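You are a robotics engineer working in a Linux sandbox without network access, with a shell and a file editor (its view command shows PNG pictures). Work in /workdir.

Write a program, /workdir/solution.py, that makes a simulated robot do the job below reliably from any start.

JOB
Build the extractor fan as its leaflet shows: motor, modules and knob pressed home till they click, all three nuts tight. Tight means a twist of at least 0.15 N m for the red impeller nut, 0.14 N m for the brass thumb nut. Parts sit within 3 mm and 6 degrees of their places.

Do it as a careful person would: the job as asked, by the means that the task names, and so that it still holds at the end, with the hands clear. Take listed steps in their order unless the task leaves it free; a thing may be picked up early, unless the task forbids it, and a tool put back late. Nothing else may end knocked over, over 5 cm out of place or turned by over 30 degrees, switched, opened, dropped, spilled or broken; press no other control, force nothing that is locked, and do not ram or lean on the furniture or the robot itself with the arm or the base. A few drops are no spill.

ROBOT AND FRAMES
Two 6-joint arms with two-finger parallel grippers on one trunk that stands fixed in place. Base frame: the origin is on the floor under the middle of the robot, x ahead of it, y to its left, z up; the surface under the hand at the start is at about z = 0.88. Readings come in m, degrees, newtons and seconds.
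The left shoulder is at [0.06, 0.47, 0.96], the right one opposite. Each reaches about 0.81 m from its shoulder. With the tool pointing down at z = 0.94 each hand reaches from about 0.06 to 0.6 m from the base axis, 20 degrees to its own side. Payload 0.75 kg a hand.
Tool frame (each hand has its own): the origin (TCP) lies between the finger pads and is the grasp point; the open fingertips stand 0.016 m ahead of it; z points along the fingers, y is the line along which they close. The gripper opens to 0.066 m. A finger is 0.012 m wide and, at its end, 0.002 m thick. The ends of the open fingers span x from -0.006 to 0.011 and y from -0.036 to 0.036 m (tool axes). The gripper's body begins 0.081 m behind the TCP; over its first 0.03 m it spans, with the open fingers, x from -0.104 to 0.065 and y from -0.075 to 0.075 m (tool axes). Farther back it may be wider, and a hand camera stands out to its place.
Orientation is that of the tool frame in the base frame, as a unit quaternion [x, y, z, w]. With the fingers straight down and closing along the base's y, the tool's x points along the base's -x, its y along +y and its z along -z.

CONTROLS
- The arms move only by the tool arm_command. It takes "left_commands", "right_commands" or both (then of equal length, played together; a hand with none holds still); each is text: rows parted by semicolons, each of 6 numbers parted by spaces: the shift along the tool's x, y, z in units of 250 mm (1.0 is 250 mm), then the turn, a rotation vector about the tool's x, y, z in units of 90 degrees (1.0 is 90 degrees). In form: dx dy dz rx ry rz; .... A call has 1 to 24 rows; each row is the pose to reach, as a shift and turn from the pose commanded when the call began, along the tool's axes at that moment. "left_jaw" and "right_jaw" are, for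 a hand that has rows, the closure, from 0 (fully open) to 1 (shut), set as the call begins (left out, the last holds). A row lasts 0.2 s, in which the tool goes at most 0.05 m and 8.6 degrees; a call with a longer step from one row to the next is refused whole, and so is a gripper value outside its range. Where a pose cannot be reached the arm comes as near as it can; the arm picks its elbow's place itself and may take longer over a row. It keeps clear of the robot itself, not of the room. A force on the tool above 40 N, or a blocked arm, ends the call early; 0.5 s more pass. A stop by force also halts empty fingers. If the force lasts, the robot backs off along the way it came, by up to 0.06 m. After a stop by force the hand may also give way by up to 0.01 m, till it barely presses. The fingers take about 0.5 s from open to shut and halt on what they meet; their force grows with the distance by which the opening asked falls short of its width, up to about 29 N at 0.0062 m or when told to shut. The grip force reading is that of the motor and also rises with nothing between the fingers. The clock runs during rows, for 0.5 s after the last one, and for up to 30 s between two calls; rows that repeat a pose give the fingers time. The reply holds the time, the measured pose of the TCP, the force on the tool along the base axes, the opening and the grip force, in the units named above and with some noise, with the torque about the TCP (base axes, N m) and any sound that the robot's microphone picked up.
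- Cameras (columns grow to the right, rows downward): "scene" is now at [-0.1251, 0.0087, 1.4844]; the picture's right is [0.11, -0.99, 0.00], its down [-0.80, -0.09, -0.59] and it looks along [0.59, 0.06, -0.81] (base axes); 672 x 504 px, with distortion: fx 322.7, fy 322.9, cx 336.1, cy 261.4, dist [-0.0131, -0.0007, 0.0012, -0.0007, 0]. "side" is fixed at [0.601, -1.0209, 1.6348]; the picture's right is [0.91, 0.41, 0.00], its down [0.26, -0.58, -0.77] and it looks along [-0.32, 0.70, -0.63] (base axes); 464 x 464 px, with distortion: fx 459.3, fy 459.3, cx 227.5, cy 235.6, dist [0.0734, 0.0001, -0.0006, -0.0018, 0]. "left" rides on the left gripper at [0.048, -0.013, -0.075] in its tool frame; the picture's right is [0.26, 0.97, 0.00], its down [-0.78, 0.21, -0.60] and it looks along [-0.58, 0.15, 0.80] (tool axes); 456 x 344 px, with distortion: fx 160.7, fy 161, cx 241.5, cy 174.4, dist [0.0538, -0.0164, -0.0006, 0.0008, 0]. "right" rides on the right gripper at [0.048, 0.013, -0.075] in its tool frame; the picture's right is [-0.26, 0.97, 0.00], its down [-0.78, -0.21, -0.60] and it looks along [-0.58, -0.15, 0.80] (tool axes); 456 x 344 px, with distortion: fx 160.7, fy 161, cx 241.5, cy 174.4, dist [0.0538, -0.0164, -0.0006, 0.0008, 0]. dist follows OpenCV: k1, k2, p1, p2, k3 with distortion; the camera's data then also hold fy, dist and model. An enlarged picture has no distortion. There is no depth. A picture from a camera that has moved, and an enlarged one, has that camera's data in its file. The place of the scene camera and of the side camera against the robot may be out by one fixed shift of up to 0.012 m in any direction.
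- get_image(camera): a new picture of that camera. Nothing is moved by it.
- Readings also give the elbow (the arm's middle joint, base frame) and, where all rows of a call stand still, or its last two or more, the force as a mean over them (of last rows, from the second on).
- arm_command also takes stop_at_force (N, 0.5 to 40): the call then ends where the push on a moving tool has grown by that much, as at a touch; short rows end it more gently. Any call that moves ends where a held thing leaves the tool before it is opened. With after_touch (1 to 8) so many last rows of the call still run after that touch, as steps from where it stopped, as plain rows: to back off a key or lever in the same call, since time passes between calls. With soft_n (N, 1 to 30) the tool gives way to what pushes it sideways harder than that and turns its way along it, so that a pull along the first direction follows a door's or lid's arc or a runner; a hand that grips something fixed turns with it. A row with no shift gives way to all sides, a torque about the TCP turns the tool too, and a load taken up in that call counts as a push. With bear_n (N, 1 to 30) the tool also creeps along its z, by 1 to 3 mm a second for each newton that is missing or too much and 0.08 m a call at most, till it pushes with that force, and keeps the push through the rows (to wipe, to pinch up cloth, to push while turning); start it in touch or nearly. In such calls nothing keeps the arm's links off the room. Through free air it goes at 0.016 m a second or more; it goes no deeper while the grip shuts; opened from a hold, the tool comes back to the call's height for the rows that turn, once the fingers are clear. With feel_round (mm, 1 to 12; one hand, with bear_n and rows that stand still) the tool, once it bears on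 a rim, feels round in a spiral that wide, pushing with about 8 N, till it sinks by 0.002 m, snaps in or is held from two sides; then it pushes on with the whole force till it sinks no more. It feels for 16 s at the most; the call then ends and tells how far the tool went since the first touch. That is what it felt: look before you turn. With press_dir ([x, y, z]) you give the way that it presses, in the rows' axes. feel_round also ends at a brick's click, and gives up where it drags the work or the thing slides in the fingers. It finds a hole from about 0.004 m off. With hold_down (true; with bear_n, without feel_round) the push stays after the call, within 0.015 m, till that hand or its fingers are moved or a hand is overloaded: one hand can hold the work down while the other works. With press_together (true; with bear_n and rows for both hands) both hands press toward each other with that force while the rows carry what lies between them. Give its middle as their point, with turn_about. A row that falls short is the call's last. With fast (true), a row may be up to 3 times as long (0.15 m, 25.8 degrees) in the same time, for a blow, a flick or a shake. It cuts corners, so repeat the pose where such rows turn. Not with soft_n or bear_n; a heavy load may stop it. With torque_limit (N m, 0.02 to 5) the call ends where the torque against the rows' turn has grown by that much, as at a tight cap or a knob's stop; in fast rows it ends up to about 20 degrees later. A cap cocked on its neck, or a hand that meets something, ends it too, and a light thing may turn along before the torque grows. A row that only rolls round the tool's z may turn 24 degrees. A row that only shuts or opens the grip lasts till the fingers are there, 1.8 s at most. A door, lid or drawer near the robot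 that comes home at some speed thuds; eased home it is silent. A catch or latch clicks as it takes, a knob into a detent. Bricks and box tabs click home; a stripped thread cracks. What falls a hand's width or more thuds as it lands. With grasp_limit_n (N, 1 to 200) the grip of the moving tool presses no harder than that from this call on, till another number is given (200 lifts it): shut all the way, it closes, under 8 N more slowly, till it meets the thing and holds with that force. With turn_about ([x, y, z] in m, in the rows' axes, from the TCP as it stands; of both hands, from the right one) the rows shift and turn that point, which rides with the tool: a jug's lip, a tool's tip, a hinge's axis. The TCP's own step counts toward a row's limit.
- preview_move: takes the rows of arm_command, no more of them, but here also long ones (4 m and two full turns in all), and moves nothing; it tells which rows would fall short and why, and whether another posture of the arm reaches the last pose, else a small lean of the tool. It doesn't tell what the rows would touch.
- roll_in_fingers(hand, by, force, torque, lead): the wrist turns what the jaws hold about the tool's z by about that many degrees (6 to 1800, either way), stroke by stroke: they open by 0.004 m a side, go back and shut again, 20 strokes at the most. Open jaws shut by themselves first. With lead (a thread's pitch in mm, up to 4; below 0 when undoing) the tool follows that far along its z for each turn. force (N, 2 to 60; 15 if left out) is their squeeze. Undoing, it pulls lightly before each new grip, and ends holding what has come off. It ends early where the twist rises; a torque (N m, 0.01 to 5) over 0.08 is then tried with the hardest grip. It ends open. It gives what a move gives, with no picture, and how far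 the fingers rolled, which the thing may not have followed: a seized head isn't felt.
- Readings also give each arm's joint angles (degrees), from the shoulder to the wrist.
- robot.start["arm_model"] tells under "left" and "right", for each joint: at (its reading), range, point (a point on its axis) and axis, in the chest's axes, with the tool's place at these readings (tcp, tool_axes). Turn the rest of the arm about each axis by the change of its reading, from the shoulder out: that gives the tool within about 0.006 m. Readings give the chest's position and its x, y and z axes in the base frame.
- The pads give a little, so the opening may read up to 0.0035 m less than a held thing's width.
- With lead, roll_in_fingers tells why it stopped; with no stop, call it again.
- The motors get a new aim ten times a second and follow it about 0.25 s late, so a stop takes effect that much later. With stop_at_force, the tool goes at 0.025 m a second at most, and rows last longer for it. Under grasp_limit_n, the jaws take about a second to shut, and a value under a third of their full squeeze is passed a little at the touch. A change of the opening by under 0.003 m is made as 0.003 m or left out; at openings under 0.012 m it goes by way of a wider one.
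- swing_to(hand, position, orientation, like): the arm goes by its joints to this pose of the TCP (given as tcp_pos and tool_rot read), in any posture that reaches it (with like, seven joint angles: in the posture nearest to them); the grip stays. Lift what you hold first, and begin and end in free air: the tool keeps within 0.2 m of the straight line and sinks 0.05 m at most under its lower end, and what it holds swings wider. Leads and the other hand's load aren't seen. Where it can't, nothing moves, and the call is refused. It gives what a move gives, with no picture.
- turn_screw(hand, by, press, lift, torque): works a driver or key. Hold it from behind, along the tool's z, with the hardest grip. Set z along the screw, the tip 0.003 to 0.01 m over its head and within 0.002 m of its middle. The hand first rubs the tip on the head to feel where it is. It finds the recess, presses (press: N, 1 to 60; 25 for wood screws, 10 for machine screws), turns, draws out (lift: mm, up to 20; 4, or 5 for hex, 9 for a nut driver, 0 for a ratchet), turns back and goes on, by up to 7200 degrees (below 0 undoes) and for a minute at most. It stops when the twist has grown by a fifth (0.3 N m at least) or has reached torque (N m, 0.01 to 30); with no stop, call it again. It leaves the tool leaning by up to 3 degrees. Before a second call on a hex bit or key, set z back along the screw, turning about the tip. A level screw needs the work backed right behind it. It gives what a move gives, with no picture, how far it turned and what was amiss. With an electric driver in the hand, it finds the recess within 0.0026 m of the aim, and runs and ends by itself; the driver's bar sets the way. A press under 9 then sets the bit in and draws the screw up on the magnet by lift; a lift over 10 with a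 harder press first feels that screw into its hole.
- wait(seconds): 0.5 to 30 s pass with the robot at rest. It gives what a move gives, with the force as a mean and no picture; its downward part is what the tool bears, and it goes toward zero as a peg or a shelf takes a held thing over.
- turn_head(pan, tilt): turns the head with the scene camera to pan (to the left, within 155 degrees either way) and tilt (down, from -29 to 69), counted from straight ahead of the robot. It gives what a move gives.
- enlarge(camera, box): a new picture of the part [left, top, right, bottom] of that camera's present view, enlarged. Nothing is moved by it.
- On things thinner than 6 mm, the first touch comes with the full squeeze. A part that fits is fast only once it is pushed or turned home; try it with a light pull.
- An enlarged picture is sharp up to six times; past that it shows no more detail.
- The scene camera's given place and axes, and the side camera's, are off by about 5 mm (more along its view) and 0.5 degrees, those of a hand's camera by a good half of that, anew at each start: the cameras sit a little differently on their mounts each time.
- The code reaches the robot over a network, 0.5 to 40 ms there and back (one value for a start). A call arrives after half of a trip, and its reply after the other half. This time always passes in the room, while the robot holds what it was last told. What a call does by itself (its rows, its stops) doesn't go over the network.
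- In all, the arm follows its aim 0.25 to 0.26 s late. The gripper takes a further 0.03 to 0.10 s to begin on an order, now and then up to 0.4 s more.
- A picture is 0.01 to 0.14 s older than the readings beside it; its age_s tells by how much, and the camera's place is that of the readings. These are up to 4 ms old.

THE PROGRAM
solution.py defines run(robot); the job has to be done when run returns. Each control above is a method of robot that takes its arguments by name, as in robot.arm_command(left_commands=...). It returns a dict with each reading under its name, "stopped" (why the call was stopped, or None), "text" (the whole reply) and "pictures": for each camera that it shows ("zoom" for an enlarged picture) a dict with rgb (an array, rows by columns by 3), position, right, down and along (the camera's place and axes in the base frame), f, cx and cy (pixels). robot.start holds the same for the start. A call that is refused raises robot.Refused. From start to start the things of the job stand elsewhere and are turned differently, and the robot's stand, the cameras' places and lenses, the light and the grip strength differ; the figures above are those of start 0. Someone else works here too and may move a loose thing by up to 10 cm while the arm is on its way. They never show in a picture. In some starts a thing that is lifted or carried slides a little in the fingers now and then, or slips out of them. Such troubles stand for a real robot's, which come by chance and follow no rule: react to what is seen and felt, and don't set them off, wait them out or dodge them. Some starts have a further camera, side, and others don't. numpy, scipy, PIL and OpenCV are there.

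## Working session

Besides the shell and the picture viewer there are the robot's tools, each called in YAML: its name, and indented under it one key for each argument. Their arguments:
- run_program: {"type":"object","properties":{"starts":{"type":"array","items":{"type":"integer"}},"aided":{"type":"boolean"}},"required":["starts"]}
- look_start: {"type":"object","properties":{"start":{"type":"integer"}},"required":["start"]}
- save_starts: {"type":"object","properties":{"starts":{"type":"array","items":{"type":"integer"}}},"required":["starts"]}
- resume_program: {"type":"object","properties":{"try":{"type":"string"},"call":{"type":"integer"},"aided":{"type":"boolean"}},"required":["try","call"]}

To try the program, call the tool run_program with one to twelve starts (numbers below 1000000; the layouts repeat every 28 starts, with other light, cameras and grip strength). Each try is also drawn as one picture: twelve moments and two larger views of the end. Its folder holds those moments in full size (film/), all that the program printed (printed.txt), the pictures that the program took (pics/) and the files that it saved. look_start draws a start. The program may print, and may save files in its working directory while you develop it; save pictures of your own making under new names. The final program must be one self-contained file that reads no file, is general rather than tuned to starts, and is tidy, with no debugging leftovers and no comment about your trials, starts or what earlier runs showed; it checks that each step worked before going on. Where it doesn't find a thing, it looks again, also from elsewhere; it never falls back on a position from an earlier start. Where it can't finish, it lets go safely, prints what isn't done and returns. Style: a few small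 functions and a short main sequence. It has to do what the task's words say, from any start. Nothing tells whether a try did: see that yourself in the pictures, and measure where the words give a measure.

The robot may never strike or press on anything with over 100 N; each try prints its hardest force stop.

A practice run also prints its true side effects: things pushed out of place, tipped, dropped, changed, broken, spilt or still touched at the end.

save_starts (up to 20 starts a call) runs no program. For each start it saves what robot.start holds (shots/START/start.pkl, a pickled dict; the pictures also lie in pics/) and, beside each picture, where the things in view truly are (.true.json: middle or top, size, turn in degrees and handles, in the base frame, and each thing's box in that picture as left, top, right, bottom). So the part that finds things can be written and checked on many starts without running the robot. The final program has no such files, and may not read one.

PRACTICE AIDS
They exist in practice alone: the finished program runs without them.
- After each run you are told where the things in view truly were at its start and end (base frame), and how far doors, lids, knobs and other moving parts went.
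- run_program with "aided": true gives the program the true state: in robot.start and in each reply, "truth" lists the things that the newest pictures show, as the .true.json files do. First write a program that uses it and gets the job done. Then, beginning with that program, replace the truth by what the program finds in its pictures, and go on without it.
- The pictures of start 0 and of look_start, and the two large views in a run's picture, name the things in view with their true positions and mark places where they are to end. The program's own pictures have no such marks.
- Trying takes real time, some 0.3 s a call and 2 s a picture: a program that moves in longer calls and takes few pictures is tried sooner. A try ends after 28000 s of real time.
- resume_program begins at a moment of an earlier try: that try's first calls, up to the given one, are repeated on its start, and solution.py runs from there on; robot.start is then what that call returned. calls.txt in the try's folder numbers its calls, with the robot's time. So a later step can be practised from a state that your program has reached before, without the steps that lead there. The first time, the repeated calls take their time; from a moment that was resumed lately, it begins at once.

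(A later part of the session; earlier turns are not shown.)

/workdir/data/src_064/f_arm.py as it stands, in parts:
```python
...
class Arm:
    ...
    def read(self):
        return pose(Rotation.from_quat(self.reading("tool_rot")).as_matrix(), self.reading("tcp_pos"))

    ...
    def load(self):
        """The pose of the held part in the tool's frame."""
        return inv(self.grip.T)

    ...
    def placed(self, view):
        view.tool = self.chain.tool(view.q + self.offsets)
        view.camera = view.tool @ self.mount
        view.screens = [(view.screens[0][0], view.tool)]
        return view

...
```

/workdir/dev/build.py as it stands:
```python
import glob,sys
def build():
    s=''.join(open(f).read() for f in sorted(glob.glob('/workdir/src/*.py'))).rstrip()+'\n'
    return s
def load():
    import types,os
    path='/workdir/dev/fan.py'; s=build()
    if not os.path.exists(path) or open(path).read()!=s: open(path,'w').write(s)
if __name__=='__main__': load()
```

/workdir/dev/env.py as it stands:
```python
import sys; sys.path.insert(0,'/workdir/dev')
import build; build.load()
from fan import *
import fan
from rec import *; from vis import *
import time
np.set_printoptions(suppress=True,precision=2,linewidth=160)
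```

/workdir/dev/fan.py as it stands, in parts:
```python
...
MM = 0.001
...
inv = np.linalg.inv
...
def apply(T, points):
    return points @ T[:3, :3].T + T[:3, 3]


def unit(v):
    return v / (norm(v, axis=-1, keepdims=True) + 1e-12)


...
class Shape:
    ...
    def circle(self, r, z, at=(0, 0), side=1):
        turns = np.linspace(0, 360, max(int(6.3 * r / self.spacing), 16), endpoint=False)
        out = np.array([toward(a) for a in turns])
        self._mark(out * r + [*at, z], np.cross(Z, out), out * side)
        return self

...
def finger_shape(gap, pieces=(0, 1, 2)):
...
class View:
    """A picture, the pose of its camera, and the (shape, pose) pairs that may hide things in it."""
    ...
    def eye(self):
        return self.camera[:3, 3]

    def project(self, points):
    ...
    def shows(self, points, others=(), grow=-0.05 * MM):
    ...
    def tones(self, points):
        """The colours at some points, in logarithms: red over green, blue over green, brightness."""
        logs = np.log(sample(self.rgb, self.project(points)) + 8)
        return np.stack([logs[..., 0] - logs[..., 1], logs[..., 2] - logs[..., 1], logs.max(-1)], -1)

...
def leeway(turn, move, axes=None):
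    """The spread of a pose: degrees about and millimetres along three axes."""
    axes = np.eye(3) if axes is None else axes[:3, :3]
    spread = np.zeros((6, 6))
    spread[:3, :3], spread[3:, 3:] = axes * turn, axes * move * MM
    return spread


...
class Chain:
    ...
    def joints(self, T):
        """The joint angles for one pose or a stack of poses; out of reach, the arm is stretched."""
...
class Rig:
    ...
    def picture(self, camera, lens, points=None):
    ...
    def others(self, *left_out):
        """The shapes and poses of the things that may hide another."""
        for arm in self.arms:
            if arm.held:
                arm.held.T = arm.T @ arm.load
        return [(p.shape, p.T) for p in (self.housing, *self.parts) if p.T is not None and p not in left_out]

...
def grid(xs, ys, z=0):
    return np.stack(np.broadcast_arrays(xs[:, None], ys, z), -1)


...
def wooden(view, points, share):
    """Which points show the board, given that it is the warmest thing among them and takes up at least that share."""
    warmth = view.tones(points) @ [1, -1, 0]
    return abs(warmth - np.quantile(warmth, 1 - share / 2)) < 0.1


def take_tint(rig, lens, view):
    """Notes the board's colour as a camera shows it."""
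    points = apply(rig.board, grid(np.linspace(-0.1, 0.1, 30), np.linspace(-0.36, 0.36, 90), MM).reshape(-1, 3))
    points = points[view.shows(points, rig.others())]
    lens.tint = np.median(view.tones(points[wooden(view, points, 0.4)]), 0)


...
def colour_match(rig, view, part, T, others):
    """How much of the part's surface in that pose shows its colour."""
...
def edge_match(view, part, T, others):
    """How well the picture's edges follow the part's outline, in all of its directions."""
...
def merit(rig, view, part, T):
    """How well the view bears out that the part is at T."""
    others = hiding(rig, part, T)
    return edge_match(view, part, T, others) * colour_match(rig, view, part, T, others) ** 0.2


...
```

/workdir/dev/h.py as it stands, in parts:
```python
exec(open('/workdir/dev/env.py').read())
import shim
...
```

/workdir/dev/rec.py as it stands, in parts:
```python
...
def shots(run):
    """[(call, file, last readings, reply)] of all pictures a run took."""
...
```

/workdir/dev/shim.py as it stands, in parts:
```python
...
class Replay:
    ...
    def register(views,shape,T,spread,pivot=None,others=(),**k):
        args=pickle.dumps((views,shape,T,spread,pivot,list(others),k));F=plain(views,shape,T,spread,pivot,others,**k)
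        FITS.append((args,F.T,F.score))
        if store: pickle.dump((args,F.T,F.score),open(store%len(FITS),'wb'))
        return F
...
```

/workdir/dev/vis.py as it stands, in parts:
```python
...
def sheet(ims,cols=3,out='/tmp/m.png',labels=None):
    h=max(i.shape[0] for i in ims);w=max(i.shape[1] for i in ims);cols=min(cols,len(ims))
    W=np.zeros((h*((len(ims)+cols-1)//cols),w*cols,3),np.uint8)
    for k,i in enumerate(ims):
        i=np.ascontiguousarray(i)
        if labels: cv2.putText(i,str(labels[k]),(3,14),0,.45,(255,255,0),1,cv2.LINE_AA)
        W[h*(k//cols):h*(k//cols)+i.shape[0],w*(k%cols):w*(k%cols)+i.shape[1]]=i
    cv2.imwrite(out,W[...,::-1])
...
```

```bash
cd /workdir && grep -h "inspect" runs/05[4-9]*/log.txt runs/06*/log.txt | grep -v TROUBLE | python -c "
import sys,re,collections,numpy as np
d=collections.defaultdict(list)
for l in sys.stdin:
    m=re.search(r'inspect ([a-z ]+) \[.*m\d \[(.*)\]',l)
    if m: d[m[1]].append(max(map(float,m[2].split())))
for k,v in d.items(): print(k,len(v),np.sort(v)[:8],np.median(v))
"; grep -h "TROUBLE" runs/05[4-9]*/log.txt runs/06*/log.txt | cut -d' ' -f4- | sed 's/ [0-9.]*$//' | sort | uniq -c | sort -rn | head -30; sed -n 150,262p src/c_parts.py
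```

```text
duct ring 88 [0.38 0.41 0.43 0.45 0.46 0.47 0.47 0.48] 0.55
motor 54 [0.34 0.35 0.36 0.36 0.36 0.36 0.37 0.38] 0.42
impeller 90 [0.35 0.37 0.37 0.38 0.39 0.39 0.41 0.42] 0.52
red nut 49 [0.46 0.49 0.52 0.52 0.52 0.52 0.53 0.53] 0.59
humidity module 46 [0.37 0.38 0.4  0.4  0.42 0.42 0.42 0.42] 0.475
capacitor 48 [0.46 0.52 0.53 0.54 0.54 0.54 0.55 0.55] 0.58
timer module 43 [0.44 0.48 0.48 0.49 0.49 0.49 0.49 0.5 ] 0.53
cover 88 [0.52 0.55 0.56 0.57 0.57 0.57 0.58 0.58] 0.63
brass nut 109 [0.44 0.48 0.49 0.5  0.5  0.51 0.52 0.53] 0.6
knob 42 [0.51 0.51 0.52 0.52 0.53 0.53 0.54 0.54] 0.58
     12 look_at_housing the housing is not where it was
      8 travel the right arm was stopped on its way
      6 inspect the cover is not to be seen
      5 regrip the brass nut has slipped out of the fingers
      4 look_at the impeller is not where it was
      3 look_at the red nut is not where it was
      3 look_at the humidity module lies the other way round
      3 inspect the brass nut is not to be seen
      2 regrip the brass nut is not on its thread
      2 look_at the duct ring is not where it was
      2 look_at the cover is not where it was
      2 look_at the brass nut is not where it was
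      1 take_hold the hand can't get to the capacitor that way
      1 take_hold the fingers missed the brass nut
      1 look_in_hand the motor is not in the fingers as it was
      1 look_in_hand the brass nut is not in the fingers as it was
      1 look_at the motor is not where it was
      1 look_at the knob is not where it was
      1 look_at the capacitor lies the other way round
      1 inspect the knob is not to be seen
        else:
            leans = [rot(toward(a) * tilt) for tilt, step in ((14, 60), (28, 36)) for a in range(0, 360, step)]
            return upright, [lean @ turn for lean in leans for turn in upright]
        return [upright + [rot(Z * a) @ rot(X * tilt) @ rot(Z * spin) for tilt, end, step in tilts
                           for a in range(0, end, step) for spin in (0, 90)[:2 - self.round]]]

    def resting(self, turn, point):
        """The pose in which the part, turned so, rests on the level of a point with its middle above it."""
        corners = (self.shape.corners - self.middle) @ turn.T
        return pose(turn, point - turn @ self.middle - Z * corners[:, 2].min())

    def unspun(self, T):
        """The same pose, with a round part turned about its axis so that its y is level."""
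        up = T[2, :3]
        return T @ pose(rot(Z * heading(up))) if self.round and up[2] < 0.995 else T

    def aligned(self, T, like):
        """The same pose, with the part turned about its axis to be most like another pose."""
        if self.round:
            return pose(rot(swing(like[:3, 2], T[:3, 2])) @ like[:3, :3], T[:3, 3])
        return max(T @ self.spins, key=lambda spun: spun[:3, 0] @ like[:3, 0])

    def sits_in(self, housing, T):
        """Whether that pose is the part's place in the housing; a nut may still be up on its thread."""
        off = inv(housing.T @ self.home) @ self.aligned(T, housing.T @ self.home)
        highest = 3.5 * MM + self.depth * (self.fixing == "thread")
        return norm(off[:2, 3]) < 4 * MM and norm(rotvec(off)) < 9 and off[2, 3] < highest


class Grip:
    """A pose of the tool in a part's frame: the pads lie on a point, and the tool leans from the part's axis."""

    DEPTH = 11

    def __init__(self, point, direction, width, lean, pad=PAD_MIDDLE, roll=0):
        self.point, self.width, self.lean = np.array(point) * MM, width * MM, abs(roll) or lean
        self.opening, self.ajar = self.width + 16 * MM, self.width + 7 * MM
        turn = rot(Z * direction) @ rot(X * roll) @ rot(Y * lean) @ DOWN
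        self.T = pose(turn, self.point - turn @ [pad, 0, self.DEPTH + 2 * bool(roll)] * MM)

    def at(self, T):
        """This grip as it really came out."""
        grip = copy(self)
        grip.T = T
        return grip


SLIGHT, STEEP, FROM_BEHIND = (0, 12, 24, 34), (40, 46, 54), (70, 90, 110, 128)


def leaning(point, direction, width, leans=SLIGHT):
    return [Grip(point, direction, width, lean) for lean in sorted({*leans, *(-lean for lean in leans)})]


def side_grips(widths, high, middle, low, length=None):
    """Grips for a part that may stand, lie or be upside down; widths go round it in quarter turns."""
    grips, long = [], high - middle > 5
    for k, width in enumerate(widths):
        grips += leaning((0, 0, high), 90 * k, width, SLIGHT + STEEP)
        grips += leaning((0, 0, middle), 90 * k, width, (SLIGHT + STEEP) * long + FROM_BEHIND)
        grips += leaning((0, 0, low), 90 * k, width, (78, 90, 102) * long + (134, 146, 161, 174))
        grips += leaning((0, 0, high), 90 * k, width, (78, 90, 102) * long)
        if length:
            leans = (0, 12, -12, 25, -25, 40, -40) if len(widths) > 1 else (0,)
            grips += [Grip((0, 0, length / 2), 90 * k, length, lean, pad, roll)
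                      for lean in leans for roll in (90, -90) for pad in ((-1, 8) if long else (PAD_MIDDLE,))]
    return grips


def nut_grips(width, height):
    """The first one has the nut on the tool's axis, for turning it."""
    others = [grip for grip in side_grips([width], 0.63 * height, 0.5 * height, 0.4 * height, height) if grip.lean]
    return [Grip((0, 0, 0.63 * height), 0, width, 0, pad=0), *others]


def hub_grips(z):
    return [grip for direction in range(0, 360, 20) for grip in leaning((*SEAT, z + 60), direction, 38)]


def open_housing():
    walls = [((x, y, 20), 0) for x in (-45, 0, 45) for y in (-63.5, 63.5)]
    walls += [((x, y, 20), 90) for x in (-88.5, 88.5) for y in (-25, 0, 25)]
    grips = [grip for point, a in walls for flip in (0, 180) for grip in leaning(point, a + flip, 3)]
    return Part("housing", "white", housing_shape(), grips, folds=1)


def closed_housing():
    return Part("housing", "white", cover_shape(housing_shape(), WALL), hub_grips(WALL), folds=1)


def fan_parts():
    """The parts, in the order in which they go on."""
    ring = Shape(3).tube(52, 0, 47.6, hole=48.7)
    humidity = Shape(1.5).bevelled(14, 9, 43, 0.7)
    timer = Shape(1.5).bevelled(14, 9, 58.3, 0.7).tube(3, 58.3, 85)
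    return [
        Part("duct ring", "grey", ring, leaning((0, 50.4, 37), 0, 3.3), (*SEAT, FLOOR), 13),
        Part("motor", "steel", motor_shape(), side_grips([44], 15, 12, 9), (*SEAT, FLOOR), 7, "click", top=23, straddle=22),
        Part("impeller", "black", impeller_shape(), leaning((0, 0, 22), 0, 31.5), (*SEAT, 28), 38),
        Part("red nut", "red", cap_shape(12.05, 14.8), nut_grips(24, 14.8), (*SEAT, 56), 9, "thread", marks=end_mark(0, 2.4, 8)),
        Part("humidity module", "green", humidity, side_grips([18, 28], 33, 23, 10, 43), (*GREEN_SOCKET, FLOOR),
             7, "click", 2, 43, marks=label_marks()),
        Part("capacitor", "yellow", capacitor_shape(), side_grips([20], 33, 23, 10, 42), (*ROUND_SOCKET, FLOOR),
             7, "click", top=42, marks=end_mark(42, 5, 8)),
        Part("timer module", "blue", timer, side_grips([18, 28], 48, 34, 12), (*BLUE_SOCKET, FLOOR), 7, "click", 2, 58, 10),
        Part("cover", "white", cover_shape(Shape(3), 0), hub_grips(0), (0, 0, WALL), 16, folds=1),
        *(Part("brass nut", "brass", brass_nut_shape(), nut_grips(22, 13), (*at, 79), 12, "thread") for at in STUDS),
        Part("knob", "blue", cap_shape(9.05, 14), side_grips([18], 8.8, 7, 5.5, 14), (*BLUE_SOCKET, 80), 9, "click", top=14,
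             marks=end_mark(0, 2, 6))]
```

```bash
cd /workdir && cp -r runs/068_start178 data/r178b; cat src/f_arm.py | sed -n 1,60p; grep -n "COLOURS" -A14 src/c_parts.py | head -40; sed -n 100,125p src/h_room.py; sed -n 145,160p src/h_room.py; cat src/g_rig.py
```

```text
# ---------------------------------------------------------------- the arms

class Arm:
    """One arm. Its poses are true ones: the motors' readings with the joints' offsets added."""

    SOFTNESS = np.array([0.28, 0.38, 0.25, 0.7, 0.65, 2.0])  # degrees for each N m

    def __init__(self, rig, side):
        self.rig, self.side = rig, side
        self.chain = Chain(rig.reply["arm_model"][side], np.array(rig.reply["chest position"]))
        self.given_mount = inv(self.read) @ View(rig.reply["pictures"][side]).given
        self.mount = self.given_mount
        self.offsets, self.calibrated = np.zeros(6), False
        self.trim = np.zeros(6)
        self.aim, self.trust = self.read, 1
        self.held, self.grip, self.taken_from = None, None, None

    def reading(self, name):
        return np.array(self.rig.reply[f"{self.side}_{name}"])

    @property
    def read(self):
        return pose(Rotation.from_quat(self.reading("tool_rot")).as_matrix(), self.reading("tcp_pos"))

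    @property
    def q(self):
        return self.chain.joints(self.read) + self.offsets

    @property
    def T(self):
        return self.chain.tool(self.q)

    @property
    def load(self):
        """The pose of the held part in the tool's frame."""
        return inv(self.grip.T)

    @property
    def gap(self):
        return float(self.reading("finger_gap"))

    def track_aim(self, known):
        """The commanded pose is not reported, but shows in the motors' torque."""
        points, axes, _ = self.chain.frames(self.q)
        torque = np.r_[(axes[:3] * np.cross(points[4] - points[:3], self.reading("wrist_force"))).sum(1),
                       axes[3:] @ self.reading("moment")]
        self.trust = min(self.trust + 1, 8) if known else 1
        self.aim = between(self.aim, self.chain.tool(self.q - self.offsets - self.SOFTNESS * torque), 1 / self.trust)

    def command(self, aims, gap=None, **options):
        """Sends one call whose rows are these commanded poses; tells whether it ran to its end."""
        steps = [inv(self.aim) @ T for T in aims]
        rows = [" ".join(f"{v:.5f}" for v in [*(D[:3, 3] / 0.25), *(rotvec(D) / 90)]) for D in steps]
        options[f"{self.side}_commands"] = ";".join(rows)
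        if gap is not None:
            options[f"{self.side}_jaw"] = float(np.clip(1 - gap / WIDEST, 0, 1))
        reply = self.rig.call("arm_command", **options)
        ended = not reply["stopped"] and "out of reach" not in reply["text"]
        self.aim = aims[-1]
        self.track_aim(ended and not options.keys() & {"bear_n", "soft_n"})
102:COLOURS = {
103-    "white": ((-0.145, 0.25, 0.05), (0.04, 0.05, 0.3)), "grey": ((-0.145, 0.27, -0.57), (0.05, 0.07, 0.22)),
104-    "steel": ((-0.11, 0.23, -0.85), (0.07, 0.1, 0.27)), "black": ((-0.15, 0.29, -1.3), (0.07, 0.1, 0.32)),
105-    "red": ((0.9, 0.22, -0.25), (0.3, 0.2, 0.5)), "green": ((-0.62, -0.19, -0.4), (0.2, 0.15, 0.5)),
106-    "yellow": ((0, -0.68, 0), (0.07, 0.24, 0.45)), "blue": ((-0.55, 0.72, -0.4), (0.15, 0.2, 0.5)),
107-    "brass": ((0.13, -0.57, -0.45), (0.12, 0.24, 0.6))}
108-
109-
110-class Part:
111-    """A part of the fan: its shape, its place in the housing, how it is gripped, and where it is.
112-
113-    It looks the same after each of so many folds of a turn. Its marks tell one end from the other.
114-    To press it home, the fingers straddle whatever stands out of its top."""
115-
116-    def __init__(self, name, colour, shape, grips, home=(0, 0, 0), depth=0, fixing=None, folds=24, top=0, straddle=0, marks=()):
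117:        self.name, self.colour, self.shape, self.grips, self.marks = name, COLOURS[colour], shape, grips, marks
118-        self.home, self.depth = shift(np.array(home) * MM), depth * MM
119-        self.fixing, self.top, self.straddle = fixing, top * MM, straddle * MM
120-        self.round, self.spins = folds > 2, np.array([pose(rot(Z * k * 360 / folds)) for k in range(folds)])
121-        self.skin, self.coarse = shape.skin(1.8), shape.skin(8)
122-        self.middle = (shape.corners.min(0) + shape.corners.max(0)) / 2
123-        self.radius = norm(shape.corners - self.middle, axis=1).max()
124-        self.flip = turn_about(self.middle, 180 * X)
125-        self.T, self.votes, self.mounted, self.done = None, 0, False, False
126-
127-    @property
128-    def centre(self):
129-        return apply(self.T, self.middle)
130-
131-    @property
        raise Trouble(f"the {arm.side} arm was stopped on its way")


def folded(arm):
    return np.array([-40 if arm.side == "left" else 40, -42, 103, 0, 112, 0])


def park(rig, but=None):
    """Folds the arms back, out of each other's way and out of the head's view."""
    for arm in rig.arms:
        if arm is not but and abs(arm.q - folded(arm)).max() > 8:
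            travel(arm, arm.chain.tool(folded(arm)))


def tool_turn(yaw, lean=0, towards=0):
    """The fingers point down, turned by yaw, and then lean out in the direction towards."""
    return rot(-lean * toward(towards + 90)) @ rot(Z * yaw) @ DOWN


def vantages(arm, target, distances):
    """Poses from which the hand's camera sees a point, just ahead of the fingers."""
    out = heading(target - arm.chain.shoulder)
    turns = [tool_turn(out + yaw, lean, out + aside) for yaw in range(-150, 151, 30)
             for lean, aside in ((0, 0), (15, 0), (20, -60), (20, 60), (30, 0), (35, -30), (35, 30), (45, 0), (15, 180))]
    poses = np.array([pose(turn, target - turn[:, 2] * d) for turn in turns for d in distances])
    return poses[arm.chain.margin(poses) > 4]
        raise Trouble(f"the {arm.side} camera does not show the housing")
    arm.calibrated = True


def find_mount(arm):
    fingers = finger_shape(arm.gap)
    view = arm.view(apply(arm.T, fingers.edges[fingers.edges[:, 2] > -0.025, :3]))
    view.screens = []
    fit = register([view], fingers, view.tool, leeway(0.3, 2.5), view.eye, keep=5)
    if fit.score < 0.35:
        raise Trouble(f"the {arm.side} camera does not show the fingers")
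    arm.mount = inv(fit.T) @ view.camera


# ---------------------------------------------------------------- the robot and what it knows of itself

class Trouble(Exception):
    """A step went wrong."""


class Rig:
    """The robot, with one running estimate of its joints' offsets, its head's error and the housing's place."""

    def __init__(self, robot):
        self.robot, self.reply = robot, robot.start
        self.lenses = {name: View(picture) for name, picture in robot.start["pictures"].items()}
        self.arms = [Arm(self, "left"), Arm(self, "right")]
        self.housing, self.parts = open_housing(), fan_parts()
        self.cover = next(part for part in self.parts if part.name == "cover")
        self.board, self.leaflet = None, None
        self.clicks = 0
        self.mishaps = []  # poses of the tool in which taking hold went wrong
        joints = [0.8, 1.0, 1.0, 1.8, 1.5, 2.0]
        self.doubt = np.diag([*joints, *joints, 0.5, 0.5, 0.5, 8 * MM, 8 * MM, 8 * MM, 0, 0, 0])

    def call(self, name, **options):
        try:
            reply = getattr(self.robot, name)(**options)
        except self.robot.Refused as refusal:
            raise Trouble(f"{name} was refused: {refusal}") from None
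        sounds = " ".join(line for line in reply["text"].splitlines() if line.startswith("heard"))
        self.clicks += sounds.count("snap") - sounds.count("pop")
        if "left_tcp_pos" in reply:
            self.reply = reply
        return reply

    def picture(self, camera, lens, points=None):
        if points is None:
            return self.call("get_image", camera=camera)["pictures"][camera]
        uv = lens.project(points)
        half = lens.size / 2 * np.clip((np.ptp(uv, axis=0) / lens.size).max() * 1.1, 0.16, 0.99)
        middle = np.clip((uv.min(0) + uv.max(0)) / 2, half, lens.size - half)
        box = [int(v) for v in (*(middle - half), *(middle + half))]
        return self.call("enlarge", camera=camera, box=box)["pictures"]["zoom"]

    def view(self, points=None):
        """A picture of the scene camera; with points, an enlarged one that takes them in."""
        lens = self.lenses["scene"]
        view = View(self.picture("scene", lens, points), lens.camera)
        view.tint = lens.tint
        return view

    def others(self, *left_out):
        """The shapes and poses of the things that may hide another."""
        for arm in self.arms:
            if arm.held:
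                arm.held.T = arm.T @ arm.load
        return [(p.shape, p.T) for p in (self.housing, *self.parts) if p.T is not None and p not in left_out]

    @property
    def mounted(self):
        return [part for part in self.parts if part.mounted and part.T is not None]

    @property
    def clicks_due(self):
        return sum(part.done and part.fixing == "click" for part in self.parts)

    def move_housing(self, T):
        for part in self.mounted:
            part.T = T @ inv(self.housing.T) @ part.T
        self.housing.T = T

    def close_housing(self):
        """From now on the cover, and all that is under it, counts as the housing."""
        for part in self.mounted:
            part.T = None
        T, self.housing = self.housing.T, closed_housing()
        self.housing.T = T

    def doubt_housing(self, turn, move):
        """The housing may have shifted by so many degrees and millimetres."""
        spread = self.doubt @ self.doubt.T + np.diag(np.r_[np.zeros(18), turn, move * MM, move * MM] ** 2)
        self.doubt = np.linalg.cholesky(spread)

    def effects(self, eye, arm=None, q=None):
        """How each unknown shifts the housing as a camera at eye sees it."""
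        effects = np.zeros((6, 21))
        if arm:
            first = 6 * self.arms.index(arm)
            effects[:, first:first + 6] = -arm.chain.jacobian(q, eye)
        else:
            effects[:, 12:18] = -np.eye(6)
        effects[:, 18] = [*Z, *np.radians(np.cross(Z, eye - self.housing.T[:3, 3]))]
        effects[3:5, 19:] = np.eye(2)
        return effects

    def sight_housing(self, views, arm=None, least=0.45):
        """Fits the housing in a camera's views and learns from it. Gives its pose as that camera sees it."""
        eye, before = views[0].eye.copy(), views[0].camera
        effects = self.effects(eye, arm, views[0].q + arm.offsets if arm else None)
        spread = np.hstack([effects @ self.doubt, leeway(0.15, 0.6) if arm else leeway(0.03, 1.0)])
        fit = register(views, self.housing.shape, self.housing.T, spread, eye, self.others(self.housing))
        if fit.score < least or fit.count < 60:
            return None
        change = self.doubt @ fit.z[:21]
        self.doubt = self.doubt @ np.linalg.cholesky(inv(fit.information)[:21, :21])
        for each, offsets in zip(self.arms, change[:12].reshape(2, 6)):
            each.offsets = each.offsets + offsets
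        head = self.lenses["scene"]
        head.camera = nudged(head.camera, head.eye, change[12:18])
        self.move_housing(nudged(self.housing.T, self.housing.T[:3, 3], np.r_[0, 0, change[18:], 0]))
        for view in views:
            view.camera = arm.placed(view).camera if arm else head.camera
        return views[0].camera @ inv(before) @ fit.T
```

```bash
cd /workdir && grep -n "def placed" -B22 -A14 src/f_arm.py; cat > /tmp/a.py <<'EOF'
exec(open('/workdir/dev/env.py').read())
import shim,pickle
rig=pickle.load(open('/workdir/data/r178b/ck_0046.pkl','rb'))
arm=rig.arms[1];ring=rig.parts[0]
print('tints',{k:v.tint for k,v in rig.lenses.items()})
def hv(f):
    v=View(picture(f),screens=[(finger_shape(.066),np.eye(4))]);v.q=arm.chain.joints(v.given@inv(arm.given_mount));v=arm.placed(v);v.tint=rig.lenses['right'].tint;return v
ims=[]
for d in ('r178','r178b'):
    fs=[f for f in sorted(glob.glob(f'/workdir/data/{d}/pics/0*_right.png'))][1:2]
    v=hv(fs[0]);L=copy(rig.lenses['right']);take_tint(rig,L,v);print(d,fs,L.tint)
    points = apply(rig.board, grid(np.linspace(-0.1, 0.1, 30), np.linspace(-0.36, 0.36, 90), MM).reshape(-1, 3))
    H=[(rig.housing.shape,rig.housing.T)]
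    points = points[v.shows(points, H)];w=wooden(v,points,.4);print(len(points),w.sum(),np.median(v.tones(points[w]),0))
    im=v.rgb.astype(np.uint8).copy()
    for u,k in zip(v.project(points),w): cv2.circle(im,tuple(int(x) for x in u),1,(0,255,0) if k else (255,0,0),-1)
    ims.append(im)
sheet(ims,2)
v=hv('/workdir/data/r178/pics/077_zoom.png')
for t in (rig.lenses['right'].tint,):
    v.tint=t
    T=register([v],ring.shape,ring.T,leeway(4,np.array([3,3,.7])),others=rig.others(ring)).T
    o=rig.others(ring)
    print(edge_match(v,ring,T,o),colour_match(rig,v,ring,T,o),merit(rig,v,ring,T))
    p=apply(T,ring.skin);p=p[v.shows(p+unit(v.eye-p)*1.5*MM,[(ring.shape,T)])]
    print(np.percentile(v.tones(p)-t,[10,25,50,75,90],axis=0),ring.colour)
EOF
python /tmp/a.py
```

```text
130-        """Millimetres by which a point of the tool's frame is off its place in a pose; the turn counts a little."""
131-        off = (apply(self.T, point) - apply(T, point)) / MM
132-        return norm([*off[:2], height * off[2], 0.5 * norm(rotvec(inv(self.T) @ T))])
133-
134-    def settle(self, T, back, within, point=FINGERTIP * MM * Z, height=0.5, tries=4):
135-        """Comes to a pose, and anew from a step back, till it is met well enough. Tells whether the way was free."""
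136-        for k in range(tries):
137-            if k:
138-                self.line(shift(back) @ T, rest=0)
139-            self.line(T, 0.15, learn=0.5)
140-            miss = self.miss(T, point, height)
141-            if miss < within or (k and miss > 10):
142-                break
143-        return miss < 10
144-
145-    def view(self, points=None):
146-        """A picture of the hand's camera; with points, an enlarged one that takes them in."""
147-        picture = self.rig.picture(self.side, self.blank(), points)
148-        view = View(picture, screens=[(finger_shape(self.gap), np.eye(4))])
149-        view.q, view.tint = self.chain.joints(view.given @ inv(self.given_mount)), self.blank().tint
150-        return self.placed(view)
151-
152:    def placed(self, view):
153-        view.tool = self.chain.tool(view.q + self.offsets)
154-        view.camera = view.tool @ self.mount
155-        view.screens = [(view.screens[0][0], view.tool)]
156-        return view
157-
158-    def blank(self):
159-        """The camera where it is now, for telling where things would show."""
160-        view = self.rig.lenses[self.side]
161-        view.camera = self.T @ self.mount
162-        return view
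163-
164-
tints {'scene': array([ 0.22, -0.37,  4.99], dtype=float32), 'right': array([ 0.23, -0.35,  4.82], dtype=float32), 'left': array([ 0.22, -0.36,  4.97], dtype=float32), 'side': None}
r178 ['/workdir/data/r178/pics/026_right.png'] [ 0.23 -0.34  4.84]
757 333 [ 0.23 -0.34  4.84]
r178b ['/workdir/data/r178b/pics/026_right.png'] [ 0.23 -0.35  4.86]
1115 556 [ 0.23 -0.35  4.85]
0.7255797447032902 0.1391228762687159 0.48906305905799596
[[-0.16  0.11 -0.4 ]
 [-0.13  0.17 -0.28]
 [-0.1   0.21 -0.21]
 [-0.07  0.25 -0.14]
 [-0.05  0.29 -0.03]] ((-0.145, 0.27, -0.57), (0.05, 0.07, 0.22))
```

View /tmp/m.png

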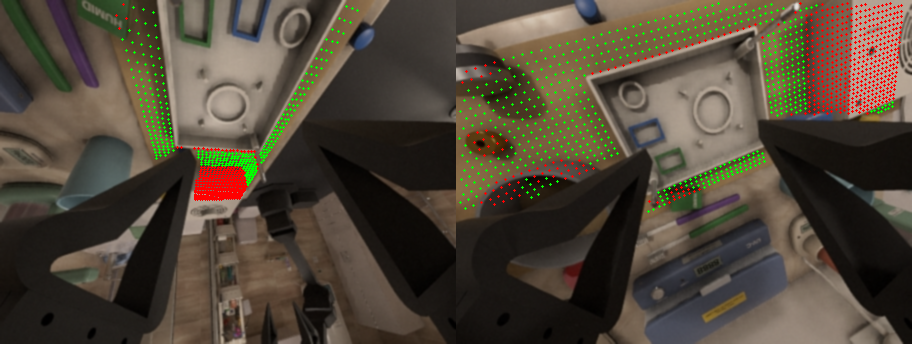

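```bash
cd /workdir && cat >> /tmp/a.py <<'EOF'
print('-----')
off=arm.offsets.copy();arm.offsets=off*0
keep=[p.T for p in rig.parts]
for p in rig.parts:p.T=None
v0=hv('/workdir/data/r178/pics/026_right.png');L=copy(rig.lenses['right']);take_tint(rig,L,v0);print('offsets',off,'tint uncalibrated',L.tint)
arm.offsets=off
for p,k in zip(rig.parts,keep):p.T=k
v.tint=L.tint
print(edge_match(v,ring,T,o),colour_match(rig,v,ring,T,o),merit(rig,v,ring,T))
EOF
python /tmp/a.py | sed -n '/-----/,$p'; python - <<'EOF'
exec(open('/workdir/dev/env.py').read())
import shim,pickle
rows=[]
for d in sorted(glob.glob('/workdir/runs/05[4-9]_*')+glob.glob('/workdir/runs/06*')):
    c=sorted(glob.glob(d+'/ck_00*.pkl'))
    if not c: continue
    try: rig=pickle.load(open(c[0],'rb'))
    except Exception as e: continue
    t=[rig.lenses[k].tint for k in('scene','left','right')];rows.append(np.ravel(t))
    print(d[-12:],np.ravel(t),len(glob.glob(d+'/pics/*.png')))
EOF
```

```text
-----
offsets [-1.06 -0.4  -0.21  4.68 -0.1   2.26] tint uncalibrated [ 0.14 -0.17  4.74]
0.7255797447032902 0.0006269487401732585 0.16600897085916888
054_start101 [ 0.24 -0.33  5.35  0.22 -0.34  4.98  0.2  -0.31  5.08] 440
054_start104 [ 0.25 -0.34  5.2   0.28 -0.35  4.81  0.25 -0.34  4.94] 390
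/054_start84 [ 0.28 -0.35  5.02  0.25 -0.31  4.86  0.3  -0.35  4.96] 397
/054_start85 [ 0.25 -0.37  5.07  0.24 -0.37  4.89  0.21 -0.36  5.02] 347
/054_start87 [ 0.22 -0.3   5.12  0.18 -0.26  5.24  0.2  -0.28  5.15] 343
/054_start89 [ 0.23 -0.38  5.07  0.23 -0.38  5.13  0.25 -0.37  5.05] 329
/054_start90 [ 0.27 -0.33  5.05  0.25 -0.32  5.07  0.21 -0.27  4.83] 394
/054_start91 [ 0.28 -0.37  4.82  0.28 -0.35  5.07  0.26 -0.34  5.1 ] 317
/054_start94 [ 0.17 -0.3   4.92  0.23 -0.34  4.98  0.23 -0.29  4.94] 309
/054_start97 [ 0.2  -0.3   5.16  0.15 -0.25  5.29  0.14 -0.23  5.17] 304
059_start114 [ 0.22 -0.32  5.08  0.24 -0.3   4.95  0.22 -0.32  5.1 ] 323
059_start120 [ 0.21 -0.33  5.15  0.27 -0.35  5.08  0.22 -0.32  5.12] 342
059_start121 [ 0.23 -0.33  4.95  0.21 -0.21  4.94  0.22 -0.29  5.07] 342
059_start122 [ 0.23 -0.29  4.91  0.2  -0.3   4.85  0.2  -0.28  4.87] 334
059_start123 [ 0.23 -0.34  4.97  0.21 -0.3   4.79  0.18 -0.3   4.79] 361
059_start124 [ 0.24 -0.35  4.88  0.22 -0.34  4.96  0.26 -0.35  4.95] 322
059_start125 [ 0.24 -0.32  5.09  0.19 -0.28  5.24  0.17 -0.28  5.07] 331
059_start127 [ 0.22 -0.33  5.17  0.23 -0.34  5.13  0.21 -0.32  5.17] 381
059_start128 [ 0.26 -0.38  5.01  0.21 -0.34  4.82  0.22 -0.33  5.02] 332
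059_start129 [ 0.24 -0.37  5.19  0.23 -0.39  5.07  0.24 -0.35  5.22] 368
059_start134 [ 0.17 -0.26  5.02  0.24 -0.29  4.93  0.17 -0.24  5.04] 329
059_start137 [ 0.23 -0.28  5.07  0.22 -0.27  4.76  0.2  -0.25  4.98] 354
061_start141 [ 0.26 -0.39  4.98  0.24 -0.36  4.81  0.25 -0.35  5.11] 326
061_start143 [ 0.2  -0.35  4.98  0.36 -0.43  4.86  0.23 -0.34  5.05] 344
061_start144 [ 0.24 -0.34  4.85  0.19 -0.27  4.72  0.19 -0.3   4.67] 330
061_start145 [ 0.24 -0.33  5.04  0.22 -0.33  4.97  0.25 -0.32  5.03] 304
061_start147 [ 0.23 -0.33  4.98  0.24 -0.36  4.93  0.25 -0.32  5.05] 348
061_start154 [ 0.28 -0.35  5.05  0.23 -0.32  4.98  0.26 -0.35  5.01] 370
061_start158 [ 0.26 -0.38  4.87  0.27 -0.31  5.24  0.26 -0.33  4.82] 316
061_start159 [ 0.22 -0.32  5.06  0.23 -0.3   4.93  0.21 -0.28  5.01] 308
061_start160 [ 0.24 -0.37  4.95  0.24 -0.38  4.89  0.25 -0.38  5.04] 343
061_start161 [ 0.22 -0.37  4.89  0.31 -0.38  4.88  0.23 -0.34  4.98] 342
061_start163 [ 0.21 -0.33  4.88  0.29 -0.36  5.02  0.25 -0.33  4.92] 355
061_start164 [ 0.24 -0.33  5.06  0.24 -0.32  4.9   0.21 -0.3   5.02] 365
064_start143 [ 0.2  -0.35  4.98  0.36 -0.43  4.87  0.23 -0.33  5.05] 413
064_start144 [ 0.24 -0.34  4.85  0.19 -0.27  4.72  0.19 -0.29  4.77] 394
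064_start147 [ 0.23 -0.33  4.98  0.24 -0.35  4.9   0.25 -0.32  5.05] 357
064_start163 [ 0.21 -0.33  4.88  0.29 -0.36  5.01  0.25 -0.33  4.91] 360
064_start169 [ 0.24 -0.35  5.09  0.13 -0.27  4.91  0.24 -0.34  5.18] 423
064_start170 [ 0.22 -0.3   5.03  0.25 -0.31  4.93  0.22 -0.28  5.08] 368
064_start174 [ 0.22 -0.33  5.    0.28 -0.35  5.05  0.22 -0.31  4.98] 400
064_start176 [ 0.24 -0.37  5.2   0.24 -0.39  5.1   0.26 -0.34  5.23] 419
068_start178 [ 0.22 -0.37  4.99  0.22 -0.36  4.97  0.23 -0.35  4.82] 382
```

```bash
cd /workdir && grep -n "mishaps" src/*.py; cat > dev/t_tint.py <<'EOF'
exec(open('/workdir/dev/env.py').read())
import shim,pickle,rec
from multiprocessing import Pool
def one(d):
    c=sorted(glob.glob(d+'/ck_00*.pkl'))
    rig=pickle.load(open(c[0],'rb'));out=[]
    H=rig.housing;allo=rig.others()
    sh=rec.shots(d)
    for arm in rig.arms:
        vs=[]
        for n,f,last,r,kw in sh:
            if kw['camera']==arm.side and n<int(c[0][-8:-4]):
                v=View(rec.picture(f),screens=[(finger_shape(.066),np.eye(4))]);v.q=arm.chain.joints(v.given@inv(arm.given_mount));vs.append(arm.placed(v))
        vs=vs[1:6]
        P=apply(rig.board, grid(np.linspace(-0.1, 0.1, 30), np.linspace(-0.36, 0.36, 90), MM).reshape(-1, 3))
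        def tint(views,o):
            t=np.vstack([v.tones(P)[v.shows(P,o)] for v in views]);w=t@[1,-1,0];k=abs(w-np.quantile(w,.8))<.1
            return np.median(t[k],0),k.mean()
        o=[(H.shape,H.T)]
        S=apply(H.T,H.coarse)
        white=np.median(np.vstack([v.tones(S)[v.shows(S+unit(v.eye-S)*1.5*MM,allo)] for v in vs[1:]]),0)
        a,b,e=tint(vs[:1],o),tint(vs,o),tint(vs,allo)
        out.append(np.r_[white-rig.lenses[arm.side].tint,white-a[0],white-b[0],white-e[0],a[1],b[1],e[1]])
    return out
ds=[d for d in sorted(glob.glob('/workdir/runs/05[4-9]_*')+glob.glob('/workdir/runs/06*')) if glob.glob(d+'/ck_00*.pkl') and len(glob.glob(d+'/pics/*.png'))>100]
with Pool(4) as p: R=np.vstack(p.map(one,ds))
for k,n in enumerate(['as run','first view, calibrated','pooled','pooled, parts masked']):
    x=R[:,3*k:3*k+3];print(n,x.mean(0).round(3),(x.std(0)*100).round(1),x.min(0),x.max(0))
print(np.sort(R[:,12:],0)[:5].T)
EOF
python dev/t_tint.py
```

```text
src/g_rig.py:18:        self.mishaps = []  # poses of the tool in which taking hold went wrong
src/h_room.py:26:        self.mishaps = rig.mishaps
src/i_plan.py:31:    return cost + sum(4 * (abs(tools - T) < [0.4, 0.4, 0.4, 0.012]).all((1, 2)) for T in terrain.mishaps)
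src/k_hands.py:52:            rig.mishaps.append(tool)
src/k_hands.py:57:        rig.mishaps.append(tool)
as run [-0.14  0.24 -0.01] [ 0.8  1.1 10.1] [-0.16  0.21 -0.23] [-0.13  0.26  0.19]
first view, calibrated [-0.14  0.24 -0.01] [ 0.8  1.1 10.1] [-0.16  0.22 -0.22] [-0.13  0.26  0.19]
pooled [-0.14  0.24 -0.01] [0.6 0.8 6.1] [-0.16  0.23 -0.15] [-0.13  0.26  0.12]
pooled, parts masked [-0.14  0.25 -0.02] [0.6 0.9 6. ] [-0.16  0.23 -0.15] [-0.13  0.26  0.12]
[[0.33 0.4  0.4  0.44 0.44]
 [0.35 0.47 0.48 0.48 0.48]
 [0.81 0.82 0.83 0.84 0.85]]
```

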